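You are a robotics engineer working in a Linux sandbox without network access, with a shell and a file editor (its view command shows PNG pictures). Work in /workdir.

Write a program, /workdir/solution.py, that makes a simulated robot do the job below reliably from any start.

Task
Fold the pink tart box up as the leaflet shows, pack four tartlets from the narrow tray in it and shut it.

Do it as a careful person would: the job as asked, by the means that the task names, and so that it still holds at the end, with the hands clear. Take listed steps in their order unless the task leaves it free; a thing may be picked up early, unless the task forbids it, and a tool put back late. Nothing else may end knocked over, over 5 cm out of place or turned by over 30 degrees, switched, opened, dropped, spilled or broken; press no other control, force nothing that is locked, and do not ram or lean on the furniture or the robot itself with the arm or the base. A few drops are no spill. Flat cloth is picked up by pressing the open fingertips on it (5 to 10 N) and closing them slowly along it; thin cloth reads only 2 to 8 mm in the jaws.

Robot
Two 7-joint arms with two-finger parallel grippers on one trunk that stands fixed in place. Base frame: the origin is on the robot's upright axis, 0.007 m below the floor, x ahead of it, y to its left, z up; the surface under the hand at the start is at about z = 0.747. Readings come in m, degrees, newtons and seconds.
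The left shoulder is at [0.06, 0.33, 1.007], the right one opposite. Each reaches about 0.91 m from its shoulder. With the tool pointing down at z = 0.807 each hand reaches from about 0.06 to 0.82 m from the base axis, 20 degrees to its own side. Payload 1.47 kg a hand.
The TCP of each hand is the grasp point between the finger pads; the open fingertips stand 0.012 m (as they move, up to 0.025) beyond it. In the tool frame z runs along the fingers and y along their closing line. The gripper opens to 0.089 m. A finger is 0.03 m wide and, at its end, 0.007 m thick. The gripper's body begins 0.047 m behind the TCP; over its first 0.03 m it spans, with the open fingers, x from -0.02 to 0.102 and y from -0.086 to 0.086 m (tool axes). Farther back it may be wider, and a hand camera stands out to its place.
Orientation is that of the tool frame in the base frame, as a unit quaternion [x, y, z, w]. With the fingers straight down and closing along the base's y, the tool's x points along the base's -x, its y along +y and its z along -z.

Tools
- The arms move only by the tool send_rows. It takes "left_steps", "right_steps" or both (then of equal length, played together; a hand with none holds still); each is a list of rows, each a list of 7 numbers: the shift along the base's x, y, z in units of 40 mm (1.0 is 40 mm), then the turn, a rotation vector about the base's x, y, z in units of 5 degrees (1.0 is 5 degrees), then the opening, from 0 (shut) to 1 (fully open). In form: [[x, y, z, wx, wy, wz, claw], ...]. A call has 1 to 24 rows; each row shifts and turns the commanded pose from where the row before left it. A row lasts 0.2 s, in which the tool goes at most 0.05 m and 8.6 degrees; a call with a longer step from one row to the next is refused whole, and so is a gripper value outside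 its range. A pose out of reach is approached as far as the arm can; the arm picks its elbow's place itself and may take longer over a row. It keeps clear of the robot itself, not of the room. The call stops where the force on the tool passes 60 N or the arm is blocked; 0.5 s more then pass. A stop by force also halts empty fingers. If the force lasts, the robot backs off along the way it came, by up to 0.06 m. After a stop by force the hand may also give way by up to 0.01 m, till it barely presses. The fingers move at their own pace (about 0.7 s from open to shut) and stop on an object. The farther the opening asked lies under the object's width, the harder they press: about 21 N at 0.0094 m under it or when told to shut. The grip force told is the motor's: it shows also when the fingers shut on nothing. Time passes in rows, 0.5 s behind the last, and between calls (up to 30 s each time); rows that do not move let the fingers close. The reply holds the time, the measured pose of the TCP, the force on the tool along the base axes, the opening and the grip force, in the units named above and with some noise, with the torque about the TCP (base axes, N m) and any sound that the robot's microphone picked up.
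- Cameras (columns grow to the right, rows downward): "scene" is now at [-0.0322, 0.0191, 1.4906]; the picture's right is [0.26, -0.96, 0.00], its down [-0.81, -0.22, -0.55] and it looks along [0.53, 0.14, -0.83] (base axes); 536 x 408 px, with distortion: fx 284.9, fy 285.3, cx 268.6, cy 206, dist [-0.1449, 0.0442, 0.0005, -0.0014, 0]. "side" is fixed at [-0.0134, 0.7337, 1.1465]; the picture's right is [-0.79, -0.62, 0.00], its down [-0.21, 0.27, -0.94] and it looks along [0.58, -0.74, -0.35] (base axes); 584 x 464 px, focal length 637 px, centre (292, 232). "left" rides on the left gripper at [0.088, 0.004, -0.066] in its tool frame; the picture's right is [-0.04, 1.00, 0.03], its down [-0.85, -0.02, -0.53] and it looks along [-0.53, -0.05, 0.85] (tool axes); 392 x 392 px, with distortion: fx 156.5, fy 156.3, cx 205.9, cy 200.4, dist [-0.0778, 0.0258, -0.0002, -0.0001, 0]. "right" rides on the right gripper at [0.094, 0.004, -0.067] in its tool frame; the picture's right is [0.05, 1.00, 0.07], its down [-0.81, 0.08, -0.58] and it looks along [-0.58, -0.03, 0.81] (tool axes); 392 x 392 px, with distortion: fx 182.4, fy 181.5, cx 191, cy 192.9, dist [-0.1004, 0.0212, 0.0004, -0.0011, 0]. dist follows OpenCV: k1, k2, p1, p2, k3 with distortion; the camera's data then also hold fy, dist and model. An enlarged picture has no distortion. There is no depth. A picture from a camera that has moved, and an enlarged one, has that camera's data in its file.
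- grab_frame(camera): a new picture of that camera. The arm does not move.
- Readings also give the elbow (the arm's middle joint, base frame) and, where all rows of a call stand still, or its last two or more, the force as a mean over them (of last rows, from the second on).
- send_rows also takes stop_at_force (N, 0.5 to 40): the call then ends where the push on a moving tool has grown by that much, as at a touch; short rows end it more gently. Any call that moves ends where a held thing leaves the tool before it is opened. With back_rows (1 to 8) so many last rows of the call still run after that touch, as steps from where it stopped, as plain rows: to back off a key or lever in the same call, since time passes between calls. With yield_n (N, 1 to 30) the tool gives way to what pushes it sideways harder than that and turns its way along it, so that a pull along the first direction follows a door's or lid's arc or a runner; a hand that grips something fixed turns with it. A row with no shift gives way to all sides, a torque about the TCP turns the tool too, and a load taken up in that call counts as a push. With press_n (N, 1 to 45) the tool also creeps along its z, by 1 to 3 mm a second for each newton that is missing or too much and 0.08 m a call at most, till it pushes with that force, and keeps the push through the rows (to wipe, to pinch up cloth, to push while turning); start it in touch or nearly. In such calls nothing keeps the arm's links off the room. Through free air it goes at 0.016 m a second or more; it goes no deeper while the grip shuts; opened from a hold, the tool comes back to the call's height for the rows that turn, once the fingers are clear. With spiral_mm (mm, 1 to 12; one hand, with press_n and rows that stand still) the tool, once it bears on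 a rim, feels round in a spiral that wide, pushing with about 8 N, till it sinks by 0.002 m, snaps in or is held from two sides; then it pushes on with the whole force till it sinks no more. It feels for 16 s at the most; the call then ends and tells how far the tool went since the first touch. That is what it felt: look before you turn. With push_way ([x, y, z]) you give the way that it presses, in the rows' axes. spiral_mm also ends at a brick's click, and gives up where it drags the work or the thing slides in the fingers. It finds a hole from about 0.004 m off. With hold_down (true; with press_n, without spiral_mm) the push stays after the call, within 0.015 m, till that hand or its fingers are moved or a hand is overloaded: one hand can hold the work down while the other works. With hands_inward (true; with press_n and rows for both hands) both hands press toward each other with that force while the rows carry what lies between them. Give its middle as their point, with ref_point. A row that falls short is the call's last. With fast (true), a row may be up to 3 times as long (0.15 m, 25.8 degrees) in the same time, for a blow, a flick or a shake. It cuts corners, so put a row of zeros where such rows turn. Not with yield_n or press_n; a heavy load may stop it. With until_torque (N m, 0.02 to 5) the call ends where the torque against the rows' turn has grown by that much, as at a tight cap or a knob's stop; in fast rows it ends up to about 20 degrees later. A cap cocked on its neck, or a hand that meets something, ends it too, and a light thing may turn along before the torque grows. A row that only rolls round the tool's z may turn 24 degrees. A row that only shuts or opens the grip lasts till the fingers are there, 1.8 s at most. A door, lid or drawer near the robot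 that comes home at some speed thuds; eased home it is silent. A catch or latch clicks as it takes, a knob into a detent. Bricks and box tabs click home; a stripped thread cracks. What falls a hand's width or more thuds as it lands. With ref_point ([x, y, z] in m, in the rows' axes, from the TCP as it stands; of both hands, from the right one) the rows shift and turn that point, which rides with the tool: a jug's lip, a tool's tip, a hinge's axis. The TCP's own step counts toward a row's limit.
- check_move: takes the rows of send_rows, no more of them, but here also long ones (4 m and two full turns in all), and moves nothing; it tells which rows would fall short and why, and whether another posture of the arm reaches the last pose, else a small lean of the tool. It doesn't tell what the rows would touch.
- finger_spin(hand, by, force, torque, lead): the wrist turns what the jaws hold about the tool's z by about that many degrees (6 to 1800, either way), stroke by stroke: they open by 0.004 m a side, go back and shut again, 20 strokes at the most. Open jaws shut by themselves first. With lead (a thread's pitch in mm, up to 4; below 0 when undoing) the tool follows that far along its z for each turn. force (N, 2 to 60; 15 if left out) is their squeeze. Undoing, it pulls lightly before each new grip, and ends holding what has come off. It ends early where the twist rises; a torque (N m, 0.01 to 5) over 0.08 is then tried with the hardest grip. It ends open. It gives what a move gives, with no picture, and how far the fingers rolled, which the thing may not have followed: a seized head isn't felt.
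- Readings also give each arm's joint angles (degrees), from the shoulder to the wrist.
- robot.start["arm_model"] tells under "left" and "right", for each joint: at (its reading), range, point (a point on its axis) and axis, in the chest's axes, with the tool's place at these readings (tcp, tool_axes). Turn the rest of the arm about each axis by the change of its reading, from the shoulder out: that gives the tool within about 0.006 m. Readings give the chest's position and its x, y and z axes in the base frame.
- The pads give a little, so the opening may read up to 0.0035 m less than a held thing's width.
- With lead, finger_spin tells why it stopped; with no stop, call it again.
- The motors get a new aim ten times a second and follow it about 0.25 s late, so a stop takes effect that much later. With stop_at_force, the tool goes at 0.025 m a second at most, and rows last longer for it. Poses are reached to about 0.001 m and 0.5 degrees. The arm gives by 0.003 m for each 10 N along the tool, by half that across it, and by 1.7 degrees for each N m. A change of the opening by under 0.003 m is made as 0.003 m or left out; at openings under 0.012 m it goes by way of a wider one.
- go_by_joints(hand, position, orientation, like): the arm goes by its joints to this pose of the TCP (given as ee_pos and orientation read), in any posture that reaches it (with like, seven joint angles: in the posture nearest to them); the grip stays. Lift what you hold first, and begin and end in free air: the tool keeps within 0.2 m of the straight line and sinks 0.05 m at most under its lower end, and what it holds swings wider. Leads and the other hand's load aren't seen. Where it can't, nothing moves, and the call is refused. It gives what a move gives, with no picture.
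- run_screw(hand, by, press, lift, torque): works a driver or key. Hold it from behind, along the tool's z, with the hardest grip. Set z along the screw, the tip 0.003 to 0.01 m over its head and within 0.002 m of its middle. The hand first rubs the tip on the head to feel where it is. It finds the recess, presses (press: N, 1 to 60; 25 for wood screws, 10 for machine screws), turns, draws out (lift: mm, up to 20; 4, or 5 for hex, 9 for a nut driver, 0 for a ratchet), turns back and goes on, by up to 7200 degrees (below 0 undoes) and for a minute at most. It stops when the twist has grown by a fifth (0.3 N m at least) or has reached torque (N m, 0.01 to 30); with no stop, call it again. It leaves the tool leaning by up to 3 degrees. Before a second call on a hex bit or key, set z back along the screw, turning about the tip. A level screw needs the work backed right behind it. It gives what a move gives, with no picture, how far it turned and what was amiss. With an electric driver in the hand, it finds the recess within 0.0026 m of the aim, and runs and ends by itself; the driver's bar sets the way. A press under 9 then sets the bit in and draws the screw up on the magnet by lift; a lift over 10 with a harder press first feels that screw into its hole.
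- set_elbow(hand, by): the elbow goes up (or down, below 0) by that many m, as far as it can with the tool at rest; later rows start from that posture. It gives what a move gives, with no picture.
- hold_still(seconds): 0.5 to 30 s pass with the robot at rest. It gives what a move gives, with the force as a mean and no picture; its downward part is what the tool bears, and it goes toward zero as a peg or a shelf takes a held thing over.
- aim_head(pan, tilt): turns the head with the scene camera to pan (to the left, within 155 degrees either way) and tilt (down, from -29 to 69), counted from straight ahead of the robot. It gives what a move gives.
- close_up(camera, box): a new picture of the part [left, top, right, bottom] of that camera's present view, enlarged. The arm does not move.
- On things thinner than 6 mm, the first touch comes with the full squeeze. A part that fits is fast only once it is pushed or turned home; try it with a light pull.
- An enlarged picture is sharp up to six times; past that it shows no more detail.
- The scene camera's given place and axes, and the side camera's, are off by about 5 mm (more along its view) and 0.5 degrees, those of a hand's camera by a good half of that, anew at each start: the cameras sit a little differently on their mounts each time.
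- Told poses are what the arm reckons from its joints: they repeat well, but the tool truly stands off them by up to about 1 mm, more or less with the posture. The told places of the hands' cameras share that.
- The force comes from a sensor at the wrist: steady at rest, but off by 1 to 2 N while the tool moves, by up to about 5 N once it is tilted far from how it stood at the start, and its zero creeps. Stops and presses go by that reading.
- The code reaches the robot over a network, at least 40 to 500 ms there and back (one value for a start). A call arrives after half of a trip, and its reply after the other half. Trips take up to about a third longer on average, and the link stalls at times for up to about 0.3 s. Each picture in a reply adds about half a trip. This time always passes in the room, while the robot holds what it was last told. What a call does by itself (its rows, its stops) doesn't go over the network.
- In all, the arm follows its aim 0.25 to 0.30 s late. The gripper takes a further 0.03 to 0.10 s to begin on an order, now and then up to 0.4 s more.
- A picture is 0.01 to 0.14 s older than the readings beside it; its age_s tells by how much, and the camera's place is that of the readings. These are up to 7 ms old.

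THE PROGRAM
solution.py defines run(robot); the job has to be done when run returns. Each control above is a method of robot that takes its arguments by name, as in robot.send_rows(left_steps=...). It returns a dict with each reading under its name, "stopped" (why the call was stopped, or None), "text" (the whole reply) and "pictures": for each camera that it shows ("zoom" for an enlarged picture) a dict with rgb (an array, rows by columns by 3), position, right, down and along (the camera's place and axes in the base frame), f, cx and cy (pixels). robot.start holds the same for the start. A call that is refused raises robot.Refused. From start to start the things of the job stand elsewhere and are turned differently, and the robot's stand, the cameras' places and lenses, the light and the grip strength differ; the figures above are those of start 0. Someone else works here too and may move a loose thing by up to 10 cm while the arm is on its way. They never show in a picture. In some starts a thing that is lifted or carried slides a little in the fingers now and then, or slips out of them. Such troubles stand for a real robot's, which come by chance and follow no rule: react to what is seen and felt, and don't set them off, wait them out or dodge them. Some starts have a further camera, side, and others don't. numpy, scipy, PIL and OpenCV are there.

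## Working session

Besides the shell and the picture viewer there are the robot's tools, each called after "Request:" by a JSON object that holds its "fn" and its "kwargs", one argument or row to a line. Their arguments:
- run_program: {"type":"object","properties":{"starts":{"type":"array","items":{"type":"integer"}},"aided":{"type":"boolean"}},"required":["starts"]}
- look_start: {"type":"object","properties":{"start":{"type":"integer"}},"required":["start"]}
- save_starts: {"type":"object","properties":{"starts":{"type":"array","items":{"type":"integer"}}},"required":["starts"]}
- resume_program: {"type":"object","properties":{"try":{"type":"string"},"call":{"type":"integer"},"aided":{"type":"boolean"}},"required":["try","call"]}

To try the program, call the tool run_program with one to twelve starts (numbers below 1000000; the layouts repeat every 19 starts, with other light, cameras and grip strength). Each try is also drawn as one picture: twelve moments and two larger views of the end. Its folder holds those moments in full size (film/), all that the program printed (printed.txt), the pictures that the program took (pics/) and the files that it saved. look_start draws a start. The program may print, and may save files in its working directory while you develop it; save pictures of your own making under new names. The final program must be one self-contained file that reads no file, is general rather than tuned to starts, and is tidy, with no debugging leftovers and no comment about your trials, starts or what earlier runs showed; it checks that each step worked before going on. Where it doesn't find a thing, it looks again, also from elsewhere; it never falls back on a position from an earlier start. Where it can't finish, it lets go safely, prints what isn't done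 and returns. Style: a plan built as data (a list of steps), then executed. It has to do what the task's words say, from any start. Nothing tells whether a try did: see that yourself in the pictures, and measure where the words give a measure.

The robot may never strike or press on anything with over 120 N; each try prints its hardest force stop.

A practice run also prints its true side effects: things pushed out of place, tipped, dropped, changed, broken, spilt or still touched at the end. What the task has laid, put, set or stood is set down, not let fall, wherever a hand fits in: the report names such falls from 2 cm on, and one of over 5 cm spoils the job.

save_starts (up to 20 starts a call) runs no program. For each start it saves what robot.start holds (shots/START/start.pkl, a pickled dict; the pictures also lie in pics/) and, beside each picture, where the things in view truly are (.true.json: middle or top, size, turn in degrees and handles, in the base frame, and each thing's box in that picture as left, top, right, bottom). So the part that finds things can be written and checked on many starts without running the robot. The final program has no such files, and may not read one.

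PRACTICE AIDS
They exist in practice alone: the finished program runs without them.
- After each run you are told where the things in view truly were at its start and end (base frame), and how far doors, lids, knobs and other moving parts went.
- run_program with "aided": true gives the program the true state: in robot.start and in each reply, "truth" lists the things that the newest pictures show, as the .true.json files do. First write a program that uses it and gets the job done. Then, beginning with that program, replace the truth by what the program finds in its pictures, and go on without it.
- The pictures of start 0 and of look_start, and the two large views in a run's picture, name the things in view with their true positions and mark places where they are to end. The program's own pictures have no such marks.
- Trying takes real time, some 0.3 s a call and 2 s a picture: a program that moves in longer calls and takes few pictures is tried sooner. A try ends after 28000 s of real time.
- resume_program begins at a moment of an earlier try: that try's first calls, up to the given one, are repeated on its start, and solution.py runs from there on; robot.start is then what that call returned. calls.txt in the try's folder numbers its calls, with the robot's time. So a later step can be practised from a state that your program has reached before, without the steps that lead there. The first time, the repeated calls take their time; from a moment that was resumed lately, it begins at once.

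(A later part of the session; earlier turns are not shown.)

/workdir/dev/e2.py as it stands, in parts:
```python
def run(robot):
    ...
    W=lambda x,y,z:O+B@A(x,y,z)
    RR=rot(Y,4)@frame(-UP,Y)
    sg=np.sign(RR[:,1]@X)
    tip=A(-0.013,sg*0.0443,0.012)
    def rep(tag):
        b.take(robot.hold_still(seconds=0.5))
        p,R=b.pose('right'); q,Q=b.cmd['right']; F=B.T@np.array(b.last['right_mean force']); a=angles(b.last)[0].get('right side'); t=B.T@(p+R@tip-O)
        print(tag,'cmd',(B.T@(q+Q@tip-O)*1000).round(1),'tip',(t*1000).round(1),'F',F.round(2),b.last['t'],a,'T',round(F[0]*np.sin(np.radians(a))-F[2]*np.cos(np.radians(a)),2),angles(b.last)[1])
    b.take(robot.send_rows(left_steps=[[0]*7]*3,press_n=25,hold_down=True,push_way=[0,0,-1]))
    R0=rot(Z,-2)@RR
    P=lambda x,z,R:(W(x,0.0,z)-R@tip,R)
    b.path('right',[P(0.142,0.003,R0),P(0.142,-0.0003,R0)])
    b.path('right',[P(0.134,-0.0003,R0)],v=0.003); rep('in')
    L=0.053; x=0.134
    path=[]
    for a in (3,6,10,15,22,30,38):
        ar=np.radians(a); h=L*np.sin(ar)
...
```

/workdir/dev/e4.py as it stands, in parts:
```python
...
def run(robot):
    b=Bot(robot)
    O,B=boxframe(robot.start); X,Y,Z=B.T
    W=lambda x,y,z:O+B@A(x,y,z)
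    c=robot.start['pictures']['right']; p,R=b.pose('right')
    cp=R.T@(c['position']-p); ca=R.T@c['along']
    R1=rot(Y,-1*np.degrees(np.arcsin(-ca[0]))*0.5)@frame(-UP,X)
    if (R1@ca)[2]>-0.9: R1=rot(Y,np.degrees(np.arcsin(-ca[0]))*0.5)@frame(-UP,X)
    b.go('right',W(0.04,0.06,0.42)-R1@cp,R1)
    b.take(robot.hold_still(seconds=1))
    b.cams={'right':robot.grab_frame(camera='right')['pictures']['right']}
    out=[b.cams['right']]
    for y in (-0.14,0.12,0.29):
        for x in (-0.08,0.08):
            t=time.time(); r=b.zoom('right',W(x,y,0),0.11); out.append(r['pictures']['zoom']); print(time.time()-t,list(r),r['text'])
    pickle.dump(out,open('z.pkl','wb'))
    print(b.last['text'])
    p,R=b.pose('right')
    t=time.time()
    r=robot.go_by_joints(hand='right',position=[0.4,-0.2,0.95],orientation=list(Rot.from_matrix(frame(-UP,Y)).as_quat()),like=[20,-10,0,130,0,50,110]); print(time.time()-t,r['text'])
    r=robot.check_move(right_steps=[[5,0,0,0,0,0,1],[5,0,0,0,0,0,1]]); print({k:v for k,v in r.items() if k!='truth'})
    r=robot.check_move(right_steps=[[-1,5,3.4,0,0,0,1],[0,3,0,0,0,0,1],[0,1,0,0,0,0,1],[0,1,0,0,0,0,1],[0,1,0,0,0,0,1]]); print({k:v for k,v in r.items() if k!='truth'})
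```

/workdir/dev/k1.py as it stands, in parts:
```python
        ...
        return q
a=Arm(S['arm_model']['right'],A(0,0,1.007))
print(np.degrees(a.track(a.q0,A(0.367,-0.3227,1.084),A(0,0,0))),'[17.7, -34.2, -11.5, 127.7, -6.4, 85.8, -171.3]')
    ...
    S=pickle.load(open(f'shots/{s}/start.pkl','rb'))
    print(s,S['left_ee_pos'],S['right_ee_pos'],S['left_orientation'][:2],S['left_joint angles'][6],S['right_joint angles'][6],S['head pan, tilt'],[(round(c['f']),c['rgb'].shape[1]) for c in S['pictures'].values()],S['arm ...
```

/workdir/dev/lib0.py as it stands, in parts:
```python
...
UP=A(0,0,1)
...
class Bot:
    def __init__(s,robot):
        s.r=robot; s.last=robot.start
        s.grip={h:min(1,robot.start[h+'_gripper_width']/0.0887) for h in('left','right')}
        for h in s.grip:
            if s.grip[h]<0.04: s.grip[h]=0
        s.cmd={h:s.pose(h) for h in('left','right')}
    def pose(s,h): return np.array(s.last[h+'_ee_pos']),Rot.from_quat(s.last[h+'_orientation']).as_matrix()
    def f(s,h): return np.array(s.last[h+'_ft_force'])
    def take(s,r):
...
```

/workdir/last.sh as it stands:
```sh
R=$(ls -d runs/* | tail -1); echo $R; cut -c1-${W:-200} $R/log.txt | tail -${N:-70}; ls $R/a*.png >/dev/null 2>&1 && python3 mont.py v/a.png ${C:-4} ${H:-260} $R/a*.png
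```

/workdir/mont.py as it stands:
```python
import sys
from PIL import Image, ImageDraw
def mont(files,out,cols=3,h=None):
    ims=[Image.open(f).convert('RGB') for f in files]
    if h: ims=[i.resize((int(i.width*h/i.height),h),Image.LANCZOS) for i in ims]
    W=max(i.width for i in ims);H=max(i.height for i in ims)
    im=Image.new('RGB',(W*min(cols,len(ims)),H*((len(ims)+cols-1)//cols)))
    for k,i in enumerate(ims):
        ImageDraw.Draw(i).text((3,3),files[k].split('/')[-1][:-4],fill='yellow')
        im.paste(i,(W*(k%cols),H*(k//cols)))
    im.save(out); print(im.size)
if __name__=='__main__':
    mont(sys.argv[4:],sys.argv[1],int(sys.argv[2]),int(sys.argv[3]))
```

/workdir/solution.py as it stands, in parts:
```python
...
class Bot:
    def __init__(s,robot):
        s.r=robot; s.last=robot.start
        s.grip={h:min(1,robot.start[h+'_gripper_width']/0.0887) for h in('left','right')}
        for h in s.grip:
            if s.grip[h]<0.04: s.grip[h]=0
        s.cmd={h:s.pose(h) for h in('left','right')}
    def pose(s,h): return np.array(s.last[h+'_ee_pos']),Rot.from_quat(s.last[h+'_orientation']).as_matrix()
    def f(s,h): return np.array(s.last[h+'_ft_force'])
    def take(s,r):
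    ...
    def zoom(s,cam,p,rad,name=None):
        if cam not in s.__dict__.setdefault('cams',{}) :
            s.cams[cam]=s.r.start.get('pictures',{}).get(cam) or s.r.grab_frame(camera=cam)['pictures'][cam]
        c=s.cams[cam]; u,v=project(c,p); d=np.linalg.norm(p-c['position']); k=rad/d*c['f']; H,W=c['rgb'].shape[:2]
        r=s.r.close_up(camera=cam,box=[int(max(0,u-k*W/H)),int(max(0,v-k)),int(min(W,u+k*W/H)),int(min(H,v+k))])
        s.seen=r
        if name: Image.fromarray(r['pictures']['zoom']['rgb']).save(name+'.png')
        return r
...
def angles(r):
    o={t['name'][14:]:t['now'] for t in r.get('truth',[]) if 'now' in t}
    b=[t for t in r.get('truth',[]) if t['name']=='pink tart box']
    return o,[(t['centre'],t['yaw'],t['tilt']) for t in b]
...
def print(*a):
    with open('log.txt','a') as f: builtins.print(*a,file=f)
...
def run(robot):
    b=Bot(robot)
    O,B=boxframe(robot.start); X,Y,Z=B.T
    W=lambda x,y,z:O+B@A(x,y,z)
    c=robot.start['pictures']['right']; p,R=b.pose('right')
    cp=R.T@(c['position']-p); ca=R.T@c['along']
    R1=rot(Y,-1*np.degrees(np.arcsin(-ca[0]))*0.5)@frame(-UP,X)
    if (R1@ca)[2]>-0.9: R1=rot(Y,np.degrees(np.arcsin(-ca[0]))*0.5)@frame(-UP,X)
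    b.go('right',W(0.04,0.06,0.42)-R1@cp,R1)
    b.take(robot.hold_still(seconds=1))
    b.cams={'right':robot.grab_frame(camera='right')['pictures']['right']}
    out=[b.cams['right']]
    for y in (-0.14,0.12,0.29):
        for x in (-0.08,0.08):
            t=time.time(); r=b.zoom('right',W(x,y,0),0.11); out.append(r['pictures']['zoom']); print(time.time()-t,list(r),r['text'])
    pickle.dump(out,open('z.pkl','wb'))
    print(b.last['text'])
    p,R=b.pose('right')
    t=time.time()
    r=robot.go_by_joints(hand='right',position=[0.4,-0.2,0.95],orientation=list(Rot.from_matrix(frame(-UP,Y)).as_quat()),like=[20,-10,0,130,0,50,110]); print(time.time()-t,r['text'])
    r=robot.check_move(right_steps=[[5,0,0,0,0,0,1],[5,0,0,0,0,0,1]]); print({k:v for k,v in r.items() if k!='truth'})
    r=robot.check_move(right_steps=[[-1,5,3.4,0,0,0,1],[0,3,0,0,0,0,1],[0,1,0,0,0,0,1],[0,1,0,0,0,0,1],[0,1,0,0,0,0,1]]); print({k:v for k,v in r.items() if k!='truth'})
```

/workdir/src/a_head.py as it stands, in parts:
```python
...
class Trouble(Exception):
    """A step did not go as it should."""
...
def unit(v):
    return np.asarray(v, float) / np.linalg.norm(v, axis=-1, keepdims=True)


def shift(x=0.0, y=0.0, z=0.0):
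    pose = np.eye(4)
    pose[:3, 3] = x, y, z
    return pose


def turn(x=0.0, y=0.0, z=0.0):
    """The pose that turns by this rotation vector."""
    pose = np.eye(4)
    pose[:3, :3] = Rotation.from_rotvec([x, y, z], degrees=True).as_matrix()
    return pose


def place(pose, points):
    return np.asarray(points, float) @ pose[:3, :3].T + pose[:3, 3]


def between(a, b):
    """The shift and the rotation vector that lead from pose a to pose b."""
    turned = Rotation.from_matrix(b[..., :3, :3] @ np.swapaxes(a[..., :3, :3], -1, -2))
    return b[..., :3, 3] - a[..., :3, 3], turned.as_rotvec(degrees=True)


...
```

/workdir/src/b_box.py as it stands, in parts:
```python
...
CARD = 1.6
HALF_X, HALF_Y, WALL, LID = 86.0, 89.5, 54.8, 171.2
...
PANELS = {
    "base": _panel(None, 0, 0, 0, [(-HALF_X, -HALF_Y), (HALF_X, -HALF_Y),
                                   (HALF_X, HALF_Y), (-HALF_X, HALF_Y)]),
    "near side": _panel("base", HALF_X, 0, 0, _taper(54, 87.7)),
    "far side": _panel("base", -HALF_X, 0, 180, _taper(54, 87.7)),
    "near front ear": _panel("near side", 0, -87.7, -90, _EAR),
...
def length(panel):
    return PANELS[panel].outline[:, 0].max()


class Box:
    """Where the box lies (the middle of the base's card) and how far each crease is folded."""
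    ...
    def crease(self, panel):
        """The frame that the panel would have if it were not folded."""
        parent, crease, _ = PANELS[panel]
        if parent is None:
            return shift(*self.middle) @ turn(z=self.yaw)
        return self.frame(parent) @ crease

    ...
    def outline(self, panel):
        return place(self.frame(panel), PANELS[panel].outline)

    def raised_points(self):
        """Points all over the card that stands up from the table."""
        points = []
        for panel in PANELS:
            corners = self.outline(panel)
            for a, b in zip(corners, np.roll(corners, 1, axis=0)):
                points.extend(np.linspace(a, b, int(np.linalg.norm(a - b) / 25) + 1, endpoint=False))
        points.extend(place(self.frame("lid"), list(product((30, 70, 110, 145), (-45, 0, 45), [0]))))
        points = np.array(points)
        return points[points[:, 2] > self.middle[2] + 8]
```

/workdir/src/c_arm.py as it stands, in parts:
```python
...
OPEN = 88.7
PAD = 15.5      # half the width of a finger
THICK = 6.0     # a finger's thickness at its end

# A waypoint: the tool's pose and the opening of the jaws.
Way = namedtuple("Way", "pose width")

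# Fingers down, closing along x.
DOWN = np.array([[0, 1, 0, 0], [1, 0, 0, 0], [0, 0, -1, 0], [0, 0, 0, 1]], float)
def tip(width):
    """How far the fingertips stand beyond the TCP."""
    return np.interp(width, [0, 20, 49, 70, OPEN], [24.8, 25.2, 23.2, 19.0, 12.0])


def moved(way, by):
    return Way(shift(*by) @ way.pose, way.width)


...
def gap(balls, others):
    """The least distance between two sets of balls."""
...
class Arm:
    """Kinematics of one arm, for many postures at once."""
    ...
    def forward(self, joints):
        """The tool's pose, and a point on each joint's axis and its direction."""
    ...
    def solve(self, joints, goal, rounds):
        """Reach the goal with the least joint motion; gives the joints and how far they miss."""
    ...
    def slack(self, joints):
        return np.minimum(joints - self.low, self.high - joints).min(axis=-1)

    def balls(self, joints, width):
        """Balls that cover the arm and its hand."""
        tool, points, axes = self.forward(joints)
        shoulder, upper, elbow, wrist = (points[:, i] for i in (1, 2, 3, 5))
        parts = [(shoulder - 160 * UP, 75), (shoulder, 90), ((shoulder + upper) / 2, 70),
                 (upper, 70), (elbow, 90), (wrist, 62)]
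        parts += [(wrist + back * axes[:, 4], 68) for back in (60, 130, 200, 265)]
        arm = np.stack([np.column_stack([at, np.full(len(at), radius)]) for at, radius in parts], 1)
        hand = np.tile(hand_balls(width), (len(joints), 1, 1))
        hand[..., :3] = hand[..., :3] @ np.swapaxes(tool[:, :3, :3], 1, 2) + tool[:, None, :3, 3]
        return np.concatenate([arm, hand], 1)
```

```bash
cd /workdir && python3 - <<'EOF'
import re
s=open('src/c_arm.py').read()
s=s.replace('''        parts += [(wrist + back * axes[:, 4], 68) for back in (60, 130, 200, 265)]
''','''        forearm = axes[:, 4] * np.sign((self.points[3] - self.points[5]) @ self.axes[4])
        parts += [(wrist + back * forearm, 68) for back in (60, 130, 200, 265)]
''')
s=s.replace('''# A waypoint: the tool's pose and the opening of the jaws.
Way = namedtuple("Way", "pose width")
''','''FAST, SLOW, CREEP = 45.0, 15.0, 5.0     # mm per row

# A waypoint: the tool's pose, the opening of the jaws and the pace that leads there.
# Once there, the hand may feel for a Push, and may wait.
Way = namedtuple("Way", "pose width pace push wait", defaults=(FAST, None, 0.0))

# The force to push with, how far short of the waypoint the feeling begins,
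# and whether the hand also gives way sideways.
Push = namedtuple("Push", "force short ease", defaults=(2.5, False))
''')
s=s.replace('''    return Way(shift(*by) @ way.pose, way.width)
''','''    return way._replace(pose=shift(*by) @ way.pose)


def flipped(ways):
    """The same waypoints with the hand's camera on the other side."""
    return [way._replace(pose=way.pose @ turn(z=180)) for way in ways]
''')
s=s.replace("PAD = 15.5      #","PAD = 15.0      #")
open('src/c_arm.py','w').write(s)
EOF
cat > src/d_motion.py <<'EOF'
class Hand:
    """Moves one hand along waypoints."""

    def __init__(self, rig, name):
        self.rig, self.name = rig, name
        self.side = 1 if name == "left" else -1
        self.arm = Arm(rig.reply["arm_model"][name], np.round(rig.reply["chest position"], 3))
        self.way = Way(self.pose, self.width)
        self.tare = self.force

    def reading(self, name):
        return np.array(self.rig.reply[f"{self.name}_{name}"], float)

    @property
    def pose(self):
        pose = shift(*1000 * self.reading("ee_pos"))
        pose[:3, :3] = Rotation.from_quat(self.reading("orientation")).as_matrix()
        return pose

    @property
    def width(self):
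        return float(1000 * self.reading("gripper_width"))

    @property
    def joints(self):
        return self.reading("joint angles")

    @property
    def force(self):
        return self.reading("ft_force")

    @property
    def balls(self):
        return self.arm.balls(self.joints[None], self.width)[0]

    def command(self, control, **arguments):
        stopped = self.rig.call(control, **arguments)["stopped"]
        if stopped:
            self.way = Way(self.pose, self.way.width)
            raise Trouble(f"the {self.name} hand was stopped: {stopped}")

    def go(self, ways):
        """Pass through the waypoints in straight lines."""
        rows = []
        for way in ways:
            by, about = between(self.way.pose, way.pose)
            count = int(np.ceil(max(np.linalg.norm(by) / way.pace, np.linalg.norm(about) / 8,
                                    abs(way.width - self.way.width) / 2 / way.pace, 1)))
            rows += [[*by / count / 40, *about / count / 5, np.clip(width / OPEN, 0, 1)]
                     for width in np.linspace(self.way.width, way.width, count + 1)[1:]]
            self.way = Way(way.pose, way.width)
        for first in range(0, len(rows), 24):
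            self.command("send_rows", **{f"{self.name}_steps": np.array(rows[first:first + 24]).tolist()})

    def swing(self, pose, joints):
        """Go to a pose by the joints."""
        self.command("go_by_joints", hand=self.name, position=(pose[:3, 3] / 1000).tolist(),
                     orientation=Rotation.from_matrix(pose[:3, :3]).as_quat().tolist(),
                     like=joints.tolist())
        self.way = Way(pose, self.way.width)

    def feel(self, push):
        """Creep on, or back, until the fingers push as hard as asked."""
        size, along = np.linalg.norm(push.force), unit(push.force)
        begin = self.way.pose[:3, 3]
        for _ in range(25):
            missing = push.force + self.force - self.tare
            if not push.ease:
                missing = along * (missing @ along)
            if np.linalg.norm(missing) < max(0.8, 0.13 * size):
                return
            if (self.way.pose[:3, 3] - begin) @ along > 2 * push.short + 5:
                break
            step = missing * vec(0.55, 0.55, 0.3)
            self.go([moved(self.way, step / max(1, np.linalg.norm(step) / 3))])
        raise Trouble(f"the {self.name} hand did not feel what it should touch")

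    def perform(self, ways):
        """Do a stroke; what a push finds out about the place carries over to the rest of it."""
        self.tare = self.force
        found, batch = np.zeros(3), []
        for way in ways:
            way = moved(way, found)
            if way.push:
                self.go(batch + [moved(way, -way.push.short * unit(way.push.force))])
                self.feel(way.push)
                found, batch = found + (self.way.pose - way.pose)[:3, 3], []
            else:
                batch.append(way)
            if way.wait:
                self.go(batch)
                self.rig.call("hold_still", seconds=way.wait)
                batch = []
        self.go(batch)
        return found


# One way to do a stroke: its maker, which way round the hand is, and the arm along it.
Option = namedtuple("Option", "cost make flip ways joints balls")


def ways_of(make, flip):
    return flipped(make()) if flip else make()


def crowding(room):
    return np.where(room < 0, np.inf, np.maximum(0, 25 - room) / 5)


class Rig:
    """The robot, with what it needs to keep its arms clear of the room and of each other."""

    def __init__(self, robot):
        self.robot, self.reply = robot, robot.start
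        self.left, self.right = Hand(self, "left"), Hand(self, "right")
        self.table = -np.inf
        self.wall = -500.0
        self.things = np.zeros((0, 4))

    def call(self, control, **arguments):
        self.reply = getattr(self.robot, control)(**arguments)
        return self.reply

    def other(self, hand):
        return self.right if hand is self.left else self.left

    def room(self, balls):
        """How far the balls keep from the table, the things on it, the wall and the mast."""
        x, y, z, radius = np.moveaxis(balls[..., 2:, :], -1, 0)
        planes = np.minimum(np.minimum(z - self.table, y - self.wall), np.hypot(x + 60, y) - 90) - radius
        return np.minimum(planes.min(axis=-1), gap(balls[..., 2:, :], self.things))

    def options(self, hand, makers):
        """The postures in which the hand can do one of these strokes, best first."""
        strokes = [(make, flip, ways_of(make, flip)) for make in makers for flip in (False, True)]
        seeds = [hand.joints] + [(j1, -10, j3, 120, j5, 70, 0) for j1, j3, j5
                                 in product((-20, 30, 80), (-50, 0, 50), (-70, 0, 70))]
        index = np.repeat(np.arange(len(strokes)), len(seeds))
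        poses = np.array([[way.pose for way in ways] for _, _, ways in strokes])
        joints, _ = hand.arm.solve(np.tile(seeds, (len(strokes), 1)), poses[index, 0], 60)
        joints = first = (joints + 180) % 360 - 180
        cost = (0.3 * (index // 2) + np.abs(joints - hand.joints).max(axis=1) / 150
                + (joints[:, 2] / 70) ** 2 + (joints[:, 4] / 140) ** 2)
        worst, balls = np.zeros(len(index)), []
        for step in range(poses.shape[1]):
            joints, miss = hand.arm.solve(joints, poses[index, step], 12)
            balls.append(hand.arm.balls(joints, strokes[0][2][step].width))
            strain = crowding(hand.arm.slack(joints) - 5) + crowding(self.room(balls[-1][:, :-4]))
            worst = np.maximum(worst, np.where(miss > 1, np.inf, strain))
        cost, balls = cost + worst, np.stack(balls, 1)
        options = []
        for i in np.argsort(cost)[:np.isfinite(cost).sum()]:
            if not any(o.ways is strokes[index[i]][2] and np.abs(o.joints - first[i]).max() < 25
                       for o in options):
                options.append(Option(cost[i], *strokes[index[i]], first[i], balls[i]))
        return options

    def route(self, hand, option):
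        """A free way to the start of a stroke: straight out, over by the joints, straight in."""
        others = self.other(hand).balls

        def room(joints):
            balls = hand.arm.balls(joints, OPEN)
            return np.minimum(self.room(balls), gap(balls, others))

        def exits(joints, pose):
            found = []
            for back, out, up in ((0, 0, 0), (0, 0, 60), (0, 90, 40), (60, 90, 110),
                                  (0, 180, 110), (60, 180, 220), (80, 280, 160)):
                by, track = vec(-back, hand.side * out, up), [joints[None]]
                for part in np.linspace(0, 1, 7)[1:]:
                    reached, miss = hand.arm.solve(track[-1], shift(*part * by) @ pose, 6)
                    track.append(reached)
                rooms = room(np.vstack(track))
                if miss[0] < 1 and hand.arm.slack(reached)[0] > 3 and rooms.min() > min(10, rooms[0] - 3):
                    found.append((np.linalg.norm(by), shift(*by) @ pose, reached[0]))
            return found

        if gap(option.balls, others).min() < 0:
            return None
        pairs = product(exits(hand.joints, hand.way.pose), exits(option.joints, option.ways[0].pose))
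        for (_, out, before), (_, over, after) in sorted(pairs, key=lambda pair: pair[0][0] + pair[1][0]):
            track = np.linspace(before, after, int(np.abs(after - before).max() / 4) + 6)
            path = hand.arm.forward(track)[0][:, :3, 3]
            stray = np.linalg.norm(path - np.linspace(path[0], path[-1], len(path)), axis=1).max()
            if room(track).min() > 15 and stray < 150 and path[:, 2].min() > path[[0, -1], 2].min() - 35:
                return out, over, after
        return None

    def travel(self, hand, option):
        """Bring the hand to the start of a stroke, if there is a free way."""
        route = self.route(hand, option)
        if route is None:
            return False
        out, over, joints = route
        if not np.allclose(out, hand.way.pose):
            hand.go([Way(out, hand.way.width)])
        try:
            hand.swing(over, joints)
        except self.robot.Refused:
            return False
        first = option.ways[0]
        if not np.allclose(over, first.pose) or first.width != hand.way.width:
            hand.go([first])
        return True

    def reach(self, hand, options):
        """Bring the hand to the start of the best stroke that it can get to."""
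        for option in options[:8]:
            if self.travel(hand, option):
                return option
        raise Trouble(f"the {hand.name} hand finds no free way")

    def park(self, hand):
        """Lift the hand out of the way, to its own side."""
        spot = shift(330, 330 * hand.side, self.table + 270)
        if np.linalg.norm((hand.way.pose - spot)[:3, 3]) > 20:
            makers = [lambda yaw=yaw: [Way(spot @ turn(z=yaw) @ DOWN, hand.way.width)] for yaw in (0, 90)]
            self.reach(hand, self.options(hand, makers))


EOF
cat > src/f_strokes.py <<'EOF'
# ---------------------------------------------------------------- strokes

ABOVE = 85.0    # fingertips at this height pass over the standing walls
SET = 4.0       # seconds that a crease needs to take a fold


def finger(frame, at, attitude, width, spot=(0, 0), **more):
    """The waypoint that puts a spot (tool x, y) of the fingers' end at a place in the frame."""
    return Way(frame @ shift(*at) @ attitude @ DOWN @ shift(-spot[0], -spot[1], -tip(width)), width, **more)


def arc(radius, angle, along=0.0):
    """A point on the outer face of a panel, in its crease's frame."""
    return vec(radius * cos(angle) + CARD / 2 * sin(angle), along, radius * sin(angle) - CARD / 2 * cos(angle))


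def pin(box, panel, x, y, lean, width=OPEN, force=24.0, short=2.5):
    """Press a panel onto the table with spread fingers, leaning toward the lid's end or away."""
    frame, attitude, spot = box.frame(), turn(x=-lean), (PAD * np.sign(lean), 0)
    return [finger(frame, (x, y, ABOVE), attitude, width, spot),
            finger(frame, (x, y, 20), attitude, width, spot, pace=SLOW * 2),
            finger(frame, (x, y, CARD / 2 - 0.3 * force), attitude, width, spot, pace=CREEP * 2,
                   push=Push(-force * UP, short, True))]


def drag(box, goal):
    """Slide the flat card over the table under the fingertips."""
    ways = pin(box, "base", 0, 60, 0, force=8.0, short=8.0)
    by, about = between(ways[-1].pose, goal.frame() @ np.linalg.inv(box.frame()) @ ways[-1].pose)
    end = Way(goal.frame() @ np.linalg.inv(box.frame()) @ ways[-1].pose, OPEN, SLOW)
    return ways + [end, moved(end, ABOVE * UP)._replace(pace=FAST)]


def peel(frame, reach, along, toward, until, width=OPEN, force=6.0):
    """Lift a flat panel by its edge: one pad rubs it up and rolls a corner under it."""
    def way(radius, angle, lift=0.0, **more):
        roll = min(20, np.degrees(radius * sin(angle) / 35))
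        attitude = turn(x=-toward * roll) @ turn(z=-2 * toward) @ turn(y=4)
        return finger(frame, arc(radius, angle, along) + lift * UP, attitude, width,
                      (-PAD * toward, width / 2), **more)

    bite = 0.65 * force
    ways = [way(reach + 7, 0, ABOVE), way(reach + 7, 0, 10),
            way(reach + 7, 0, pace=CREEP, push=Push(-1.7 * UP, 0.0)),
            way(reach - bite, 0, pace=CREEP, push=Push(-force * frame[:3, 0], 1.0))]
    angles = [np.degrees(np.arcsin(height / reach)) for height in (2.5, 5, 9, 13, 19, 25)]
    angles += list(np.linspace(angles[-1], until, int((until - angles[-1]) / 11) + 2)[1:])
    return ways + [way(reach - bite, angle) for angle in angles]


def fold_up(box, panel, peak, along, toward, width=OPEN):
    """Peel a panel off the table and bend it past upright, so that it springs back to there."""
    frame, radius = box.crease(panel), length(panel) - 13

    def way(at, **more):
        return finger(frame, at + vec(0, 28 * toward, 0), turn(x=-20 * toward) @ turn(y=4), width,
                      (PAD * toward, width / 2), **more)

    ways = peel(frame, length(panel), along, toward, 85, width)
    ways += [way(arc(radius, angle, along)) for angle in np.linspace(95, peak, 5)]
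    ways[-1] = ways[-1]._replace(wait=SET)
    ways += [way(arc(radius + 3, angle, along)) for angle in np.linspace(peak, 70, 4)[1:]]
    return ways + [way(vec(15, along, ABOVE))]


def swing_ear(box, panel, peak, yaw):
    """Sweep an ear round its crease with the shut fingers."""
    x, y = (1 if "near" in panel else -1), (1 if "back" in panel else -1)

    def way(angle, height=12, **more):
        at = x * (HALF_X - 45 * sin(angle)), y * (87.7 + 45 * cos(angle)), height
        return finger(box.frame(), at, turn(z=yaw), 0, **more)

    last = peak - 21
    ways = [way(-60, ABOVE)] + [way(angle) for angle in np.linspace(-60, last, 11)]
    ways[-1] = ways[-1]._replace(wait=SET)
    ways += [way(last - back) for back in (20, 40, 60)]
    return ways + [way(last - 60, ABOVE)]


def raise_wall(box, wall, reach, slope, toward, keep):
    """Peel up what hangs on the wall's outer edge, pinch it, and carry the wall upright by it."""
    frame = box.crease(wall)

    def way(angle, slope, width=0.0, out=0.0, **more):
        at = vec(WALL * cos(angle), 0, WALL * sin(angle)) + arc(reach - 22 + out, slope)
        return finger(frame, at, turn(y=90 - slope), width, (0, min(width, 50) / 2 + CARD / 2), **more)

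    ways = peel(frame @ shift(WALL), reach, -PAD * toward, toward, slope - 5, 50, 5.0)
    ways += [way(0, slope, 50), way(0, slope, 20, pace=CREEP), way(0, slope, pace=CREEP / 2)]
    ways += [way(angle, np.interp(angle, (0, 90), (slope, 90))) for angle in np.linspace(0, 90, 10)]
    if keep:
        ways[-1] = ways[-1]._replace(wait=SET)
    rest = 50 if keep else 10
    ways += [way(angle, np.interp(angle, (rest, 90), (slope, 90))) for angle in np.linspace(90, rest, 5)[1:]]
    free = Way(ways[-1].pose, 40)
    return ways + [free, free, Way(free.pose @ shift(z=-45), 40)]


def roll_over(box):
    """Push the inner wall over the ears and squeeze it against the front wall."""
    frame = box.crease("front wall")

    def behind(x, z, **more):
        return finger(frame, (x, 0, z), turn(y=20), 50, (0, -25 - THICK), **more)

    def astride(width, z, lean, **more):
        return finger(frame, (CARD / 2, 0, z), turn(y=lean), width, (0, max(width, 6) / 2), pace=CREEP, **more)

    return [behind(85, 115), behind(85, 72), behind(35, 78, pace=SLOW), behind(-3, 80, pace=SLOW),
            behind(-31, 66, pace=CREEP * 2), astride(40, 33, 20), astride(30, 24, 10), astride(18, 18, 0),
            astride(0, 16, 0, wait=1.0), Way(astride(0, 16, 0).pose, 30), Way(astride(0, 16, 0).pose, 30),
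            Way(astride(0, ABOVE, 0).pose, 30)]


EOF
```

```text
(no output)
```

```bash
cd /workdir && cat > src/g_job.py <<'EOF'
# ---------------------------------------------------------------- the job

class Job:
    """Carries out the steps of the plan."""

    def __init__(self, robot):
        self.rig = Rig(robot)
        self.eyes = Eyes(self.rig)
        self.box = None
        self.around = np.zeros((0, 4))      # balls round the other things on the table
        self.held = None                    # the hand that pins the box down, where, and its way out

    def look(self):
        """Update the box from new pictures; tells how far off it was."""
        before = self.box.outline("base")
        self.eyes.follow(self.box)
        card = self.box.raised_points()
        self.rig.table = self.box.middle[2] - CARD / 2
        self.rig.things = np.vstack([self.around, np.column_stack([card, np.zeros(len(card))])])
        return np.linalg.norm(self.box.outline("base") - before, axis=1).max()

    def release(self):
        if self.held:
            (hand, _, away), self.held = self.held, None
            hand.go([moved(hand.way, 14 * UP)._replace(pace=CREEP), away])

    def alone(self, hand, strokes):
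        """Do one of the strokes with one hand."""
        self.release()
        self.rig.park(self.rig.other(hand))
        option = self.rig.reach(hand, self.rig.options(hand, strokes))
        self.look()
        return hand.perform(ways_of(option.make, option.flip))

    def together(self, hand, strokes, spot):
        """Do one of the strokes while the other hand pins the box down at the spot."""
        rig, holder = self.rig, self.rig.other(hand)
        options = rig.options(hand, strokes)[:24]
        option = None
        if self.held and self.held[:2] == (holder, spot):
            costs = [o.cost + crowding(gap(o.balls, holder.balls).min()) for o in options]
            fitting = [options[i] for i in np.argsort(costs)[:3] if np.isfinite(costs[i])]
            option = next((o for o in fitting if rig.travel(hand, o)), None)
        if option is None:
            self.release()
            pins = rig.options(holder, [lambda lean=lean: pin(self.box, *spot[:3], -holder.side * lean, *spot[3:])
                                        for lean in (30, 20, 40, 12)])[:24]
            pairs = sorted(((p.cost + o.cost + crowding(min(gap(o.balls, p.balls[-1]).min(),
                                                            gap(o.balls[0], p.balls).min(),
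                                                            gap(o.balls[-1], p.balls).min())), p, o)
                            for p, o in product(pins, options)), key=lambda pair: pair[0])
            log("pairs", len(pins), len(options), [(round(float(c), 1), p.make.__defaults__, p.flip, o.make.__defaults__, o.flip) for c, p, o in pairs[:2]])  #DEV
            if not pairs or not np.isfinite(pairs[0][0]):
                raise Trouble("the hands do not both fit at the box")
            _, holding, option = pairs[0]
            log("joints", holding.joints.round(), option.joints.round(), "gap", gap(option.balls, holding.balls[-1]).min().round(), "room", rig.room(holding.balls[:, :-4]).min().round(), rig.room(option.balls[:, :-4]).min().round())  #DEV
            if not rig.travel(holder, holding):
                rig.park(hand)
                rig.reach(holder, [holding])
            rig.reach(hand, [option])
            self.look()
            ways = ways_of(holding.make, holding.flip)
            self.held = holder, spot, ways[0]
            holder.perform(ways)
        self.look()
        return hand.perform(ways_of(option.make, option.flip))

    def survey(self):
        self.box, self.around = self.eyes.survey()
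        self.look()

    def make_room(self):
        goal = self.eyes.free_place(self.box)
        self.alone(self.rig.right, [lambda: drag(self.box, goal)])
        self.look()

    def side(self, panel):
        out = 1 if "near" in panel else -1
        self.together(self.rig.right, [lambda: fold_up(self.box, panel, 141, 25 * out, out)],
                      ("base", -19 * out, -60))

    def ear(self, panel):
        hand, y, peak = (self.rig.right, -60, 146) if "back" in panel else (self.rig.left, 35, 108)
        self.together(hand, [lambda yaw=yaw: swing_ear(self.box, panel, peak, yaw) for yaw in (0, 90, 45, -45)],
                      ("base", 0, y))

    def front_wall(self):
        self.together(self.rig.left, [lambda to=to: raise_wall(self.box, "front wall", 56.5, 85, to, True)
                                      for to in (1, -1)], ("base", 0, 35))

    def inner_wall(self):
        self.together(self.rig.left, [lambda: roll_over(self.box)], ("base", 0, 35))

    def back_wall(self):
        self.together(self.rig.right, [lambda to=to: raise_wall(self.box, "back wall", LID + 48, 70, to, False)
                                       for to in (-1, 1)], ("base", 0, -30))

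    def wing(self, panel):
        out = 1 if "near" in panel else -1
        self.together(self.rig.right, [lambda: fold_up(self.box.laid_open(), panel, 157, 125 * out, out)],
                      ("lid", -17 * out, 178, 75))

    def flap(self):
        self.together(self.rig.right, [lambda to=to: fold_up(self.box.laid_open(), "flap", 125, -PAD * to, to, 50)
                                       for to in (-1, 1)], ("lid", 0, 178, 75))


EOF
cat > src/h_plan.py <<'EOF'
PLAN = [
    ("survey", Job.survey, ()),
    ("room", Job.make_room, ()),
    ("near side", Job.side, ("near side",)),
    ("far side", Job.side, ("far side",)),
    ("near back ear", Job.ear, ("near back ear",)),
    ("far back ear", Job.ear, ("far back ear",)),
    ("near front ear", Job.ear, ("near front ear",)),
    ("far front ear", Job.ear, ("far front ear",)),
    ("front wall", Job.front_wall, ()),
    ("inner wall", Job.inner_wall, ()),
    ("back wall", Job.back_wall, ()),
    ("near wing", Job.wing, ("near wing",)),
    ("far wing", Job.wing, ("far wing",)),
    ("flap", Job.flap, ()),
]
EOF
python3 - <<'EOF'
s=open('/workdir/src/b_box.py').read()
s=s.replace('''    def raised_points(self):''','''    def folded(self, angles):
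        """The same box with some creases at other angles."""
        box = Box(self.middle, self.yaw)
        box.angle = {**self.angle, **angles}
        return box

    def laid_open(self):
        return self.folded({"back wall": 0.0, "lid": 0.0})

    def raised_points(self):''')
open('/workdir/src/b_box.py','w').write(s)
EOF
cat > dev/truth_eyes.py <<'EOF'
class Eyes:
    def __init__(s, rig): s.rig = rig; s.seen = {}
    def things(s):
        out = {}
        for b in ([0, 100, 330, 408], [300, 100, 536, 408], [250, 180, 400, 300]):
            for t in s.rig.robot.close_up(camera='scene', box=b)['truth']:
                out[t['name'] + (str(t['centre']) if t['name'] == 'tartlet' else '')] = t
        s.seen = out
        return out
    def survey(s):
        box = Box((0, 0, 0), 0); s.follow(box)
        pts = [(*(1000 * np.array(t['centre'])), 25) for t in s.seen.values() if t['name'] == 'tartlet']
        for y in np.linspace(170, -250, 12):
            for h in (20, 70, 120, 170, 220, 265):
                pts.append((615 + (170 - y) * 0.12 + h * 0.45, y, 747 + h, 0))
        return box, np.array(pts)
    def free_place(s, box): return Box((430, -60, box.middle[2]), 184)
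    def follow(s, box): true_box(s.things().values(), box)
EOF
cat > dev/glue.py <<'EOF'
import builtins, pickle, base64, time, traceback
from PIL import Image
np.set_printoptions(precision=1, suppress=True, linewidth=200)
def log(*a):
    with open('log.txt', 'a') as f: builtins.print(*a, file=f)
def true_name(n):
    n = n[14:].replace('right', 'near').replace('left', 'far').replace('lid wing', 'wing').replace('lid flap', 'flap')
    return n or 'base'
def true_box(things, box):
    ts = {true_name(t['name']): t for t in things if t['name'].startswith('pink tart box') and true_name(t['name']) in PANELS}
    for n, t in ts.items():
        if 'now' in t: box.angle[n] = t['now']
    if 'base' in ts:
        box.middle, box.yaw = 1000 * np.array(ts['base']['centre']), ts['base']['yaw'] % 360
        box.tilt = ts['base']['tilt']
    z = Box((0, 0, 0), 0); z.angle = box.angle
    a = np.array([place(z.frame(n), (PANELS[n].outline.max(0) + PANELS[n].outline.min(0)) / 2) for n in ts if 'wing' not in n])
    b = np.array([ts[n]['centre'] for n in ts if 'wing' not in n]) * 1000
    if len(a) > 3:
        ca, cb = [(p - p.mean(0))[:, :2] @ [1, 1j] for p in (a, b)]
        box.yaw = np.degrees(np.angle(np.vdot(ca, cb))) % 360
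        box.middle = (b - place(turn(z=box.yaw), a)).mean(0)
    return box
def short(box):
    return f"{box.middle.round(1)} {box.yaw:.1f} " + ' '.join(''.join(w[0] for w in k.split()) + f'={v:.0f}' for k, v in box.angle.items() if abs(v) > 0.5)
class Spy:
    def __init__(s, r, n): s.r = r; s.n = n; s.start = r.start; s.Refused = r.Refused; s.t = 0; s.peak = 0; s.loud = False
    def __getattr__(s, k):
        def f(**kw):
            s.n += 1
            try: r = getattr(s.r, k)(**kw)
            except s.r.Refused as e:
                log('  REFUSED', k, e); raise
            t0, s.t = s.t, r.get('t', s.t)
            for key in r:
                if 'sound' in key or 'hear' in key or 'short' in key: log('  !', key, r[key])
            if r.get('stopped'): log('  STOP', r['stopped'])
            if 'left_ft_force' in r:
                with open('calls_log.txt', 'a') as fl:
                    builtins.print(s.n, k, len(kw.get('left_steps', kw.get('right_steps', []))), 'L' if 'left_steps' in kw or kw.get('hand') == 'left' else 'R', f'{s.t - t0:.1f}', *[x for h in ('left', 'right') for x in ((1000 * np.array(r[h + '_ee_pos'])).round(1), np.array(r[h + '_ft_force']), round(1000 * r[h + '_gripper_width'], 1))], file=fl)
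            return r
        return f
def snap(job, name, cam='side', at=(0, 60, 40), rad=260):
    c = START_CAM[cam]; p = place(job.box.frame(), at) / 1000 - c['position']; z = p @ c['along']
    u, v, k = c['cx'] + c['f'] * (p @ c['right']) / z, c['cy'] + c['f'] * (p @ c['down']) / z, rad / 1000 / z * c['f']; H, W = c['shape']
    r = job.rig.robot.close_up(camera=cam, box=[int(max(0, u - k)), int(max(0, v - k * H / W)), int(min(W, u + k)), int(min(H, v + k * H / W))])
    Image.fromarray(r['pictures']['zoom']['rgb']).save(name + '.png')
    return r
def state(job):
    rig = job.rig
    return dict(box=(job.box.middle, job.box.yaw, job.box.angle), job={k: v for k, v in job.__dict__.items() if k not in ('rig', 'eyes', 'box', 'held')},
                held=job.held and (job.held[0].name, job.held[1], tuple(job.held[2][:2])), eyes={k: v for k, v in job.eyes.__dict__.items() if k != 'rig'},
                rig={k: rig.__dict__[k] for k in ('table', 'wall', 'things')}, ways=[tuple(h.way[:2]) for h in (rig.left, rig.right)], model=MODEL, cam=START_CAM, n=rig.robot.n)
def run(robot):
    global MODEL, START_CAM
    st = RESUME and pickle.loads(base64.b64decode(RESUME))
    MODEL = st['model'] if st else robot.start['arm_model']; robot.start['arm_model'] = MODEL
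    START_CAM = st['cam'] if st else {k: {**{a: b for a, b in c.items() if a != 'rgb'}, 'shape': c['rgb'].shape[:2]} for k, c in robot.start['pictures'].items()}
    spy = Spy(robot, st['n'] if st else 0)
    if st:
        spy.start = spy.hold_still(seconds=0.5); spy.start['arm_model'] = MODEL
    job = Job(spy); rig = job.rig
    if st:
        job.box = Box(*st['box'][:2]); job.box.angle = st['box'][2]; job.__dict__.update(st['job']); job.eyes.__dict__.update(st['eyes']); rig.__dict__.update(st['rig'])
        rig.left.way, rig.right.way = [Way(*w) for w in st['ways']]
        if st['held']: job.held = getattr(rig, st['held'][0]), st['held'][1], Way(*st['held'][2])
    t0 = time.time()
    try:
        for i, (name, act, args) in list(enumerate(PLAN))[FIRST:LAST + 1]:
            act(job, *args); job.look()
            snap(job, f'a{i:02d}')
            log(f'== {i} {name} t={spy.t:.0f} real={time.time() - t0:.0f} call={spy.n}', short(job.box))
            pickle.dump(state(job), open(f's{i:02d}.pkl', 'wb'))
        if 'extra' in globals(): extra(job)
    except Exception:
        log(traceback.format_exc()[-900:]); snap(job, 'a99')
EOF
cat > build.py <<'EOF'
"""build.py first last [run] [extra files]  -> solution.py for dev"""
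import sys,glob,base64,pickle,os
first,last=int(sys.argv[1]),int(sys.argv[2])
rest=sys.argv[3:]
res=None
if first>0:
    d=glob.glob(f'runs/{int(rest.pop(0)):03d}_*')[0]; b=open(f'{d}/s{first-1:02d}.pkl','rb').read(); res=base64.b64encode(b).decode()
    print('resume',d[5:],pickle.loads(b)['n'])
src=''.join(open(f).read() for f in sorted(glob.glob('src/*.py')))
src+=open('dev/glue.py').read()
if not os.environ.get('REAL'): src+=open('dev/truth_eyes.py').read()
for f in rest: src+=open(f).read()
src+=f'\nFIRST,LAST,RESUME={first},{last},{res!r}\n'
open('solution.py','w').write(src)
compile(src,'solution.py','exec')
EOF
python3 build.py 0 3
```

```text
(no output)
```

Request:
{"fn": "run_program", "kwargs": {
  "starts": [0],
  "aided": true
}}

```text
start 0: the program ran to its end; ended at 62 s after 67 calls; force stops 0; side effects: none; picture: runs/013_start0/film.png
truly, at the start (base frame, m): pink tart box middle [0.437, -0.048, 0.748], turned -161.0 degrees; tartlet middle [0.451, 0.305, 0.762], turned 161.0 degrees; pink tart box inside top [0.437, -0.049, 0.749], turned -161.0 degrees; tartlet middle [0.525, 0.272, 0.762], turned -20.0 degrees; tartlet middle [0.379, 0.278, 0.762], turned 145.0 degrees; tartlet middle [0.593, 0.288, 0.762], turned 19.0 degrees; pump barrel middle [0.347, 0.425, 0.771], turned -139.0 degrees; pink tart box left side middle [0.544, -0.011, 0.748], turned to -0.0 degrees (shut 90.0, open 0.0); pink tart box front wall middle [0.399, 0.062, 0.748], turned to -0.0 degrees (shut 90.0, open 0.0); seal ring middle [0.29, 0.365, 0.751], turned -45.0 degrees; pink tart box left front ear middle [0.506, 0.099, 0.748], turned to -0.0 degrees (shut 90.0, open 0.0); plunger spring middle [0.455, 0.381, 0.759], turned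 -77.0 degrees; pink tart box wall top middle [0.389, 0.09, 0.748], turned to -0.0 degrees (shut 90.0, open 0.0); narrow tray middle [0.492, 0.284, 0.751], turned -95.0 degrees; pink tart box inner wall middle [0.38, 0.118, 0.748], turned to -0.0 degrees (shut 90.0, open 0.0); pink tart box right side middle [0.33, -0.085, 0.748], turned to -0.0 degrees (shut 90.0, open 0.0)
truly, at the end (base frame, m): pink tart box middle [0.434, -0.048, 0.748], turned -161.0 degrees; tartlet middle [0.451, 0.305, 0.762], turned 161.0 degrees; pink tart box inside top [0.434, -0.049, 0.749], turned -161.0 degrees; tartlet middle [0.525, 0.272, 0.762], turned -20.0 degrees; tartlet middle [0.379, 0.278, 0.762], turned 145.0 degrees; tartlet middle [0.593, 0.288, 0.762], turned 19.0 degrees; pink tart box right side middle [0.348, -0.078, 0.774], turned to 80.0 degrees (shut 90.0, open 0.0); pink tart box right back ear middle [0.386, -0.188, 0.774], turned to -1.0 degrees (shut 90.0, open 0.0); pink tart box front wall middle [0.396, 0.062, 0.748], turned to 0.0 degrees (shut 90.0, open 0.0); pink tart box back wall middle [0.472, -0.158, 0.748], turned to 0.0 degrees (shut 90.0, open 0.0); pink tart box wall top middle [0.386, 0.09, 0.748], turned to -0.0 degrees (shut 90.0, open 0.0); pink tart box left side middle [0.541, -0.011, 0.748], turned to 0.0 degrees (shut 90.0, open 0.0); pink tart box right front ear middle [0.31, 0.032, 0.774], turned to -1.0 degrees (shut 90.0, open 0.0); pink tart box left front ear middle [0.502, 0.099, 0.748], turned to 0.0 degrees (shut 90.0, open 0.0); pink tart box inner wall middle [0.377, 0.117, 0.748], turned to -0.0 degrees (shut 90.0, open 0.0); pink tart box left back ear middle [0.578, -0.121, 0.748], turned to 0.0 degrees (shut 90.0,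 open 0.0)
truly, parts that move: pink tart box left side turns from 90 (shut) to 0 (open) degrees: -0 at the start, -0 to -0 on the way, 0 at the end; pink tart box front wall turns from 90 (shut) to 0 (open) degrees: -0 at the start, -0 to -0 on the way, 0 at the end; pink tart box left front ear turns from 90 (shut) to 0 (open) degrees: -0 at the start, -0 to -0 on the way, 0 at the end; pink tart box wall top turns from 90 (shut) to 0 (open) degrees: -0 at the start, -0 to -0 on the way, -0 at the end; pink tart box inner wall turns from 90 (shut) to 0 (open) degrees: -0 at the start, -0 to -0 on the way, -0 at the end; pink tart box right side turns from 90 (shut) to 0 (open) degrees: -0 at the start, -0 to 139.2 on the way, 80 at the end; pink tart box back wall turns from 90 (shut) to 0 (open) degrees: -0 at the start, -0 to -0 on the way, 0 at the end; pink tart box left back ear turns from 90 (shut) to 0 (open) degrees: 0 at the start, 0 to 0 on the way, 0 at the end
```

```bash
cd /workdir && bash last.sh
```

```text
runs/013_start0
== 0 survey t=0 real=4 call=10 [436.9 -48.2 748. ] 199.0 
== 1 room t=18 real=25 call=33 [435.  -49.4 748. ] 198.9 
pairs 24 7 [(6.5, (30,), False, None, False), (6.6, (30,), False, None, False)]
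joints [ 47.   6.  -7. 138.  59.  18. -85.] [ 32. -13.   4. 153.  -1.  36. 110.] gap 21.0 room 29.0 32.0
== 2 near side t=59 real=71 call=65 [436.1 -49.9 747.8] 199.1 ns=80 nfe=-1 nbe=-1
pairs 0 8 []
Traceback (most recent call last):
  File "solution.py", line 794, in run
    act(job, *args); job.look()
    ~~~^^^^^^^^^^^^
  File "solution.py", line 680, in side
    self.together(self.rig.right, [lambda: fold_up(self.box, panel, 141, 25 * out, out)],
    ~~~~~~~~~~~~~^^^^^^^^^^^^^^^^^^^^^^^^^^^^^^^^^^^^^^^^^^^^^^^^^^^^^^^^^^^^^^^^^^^^^^^^
  File "solution.py", line 655, in together
    raise Trouble("the hands do not both fit at the box")
<run_path>.Trouble: the hands do not both fit at the box

(1308, 260)
```

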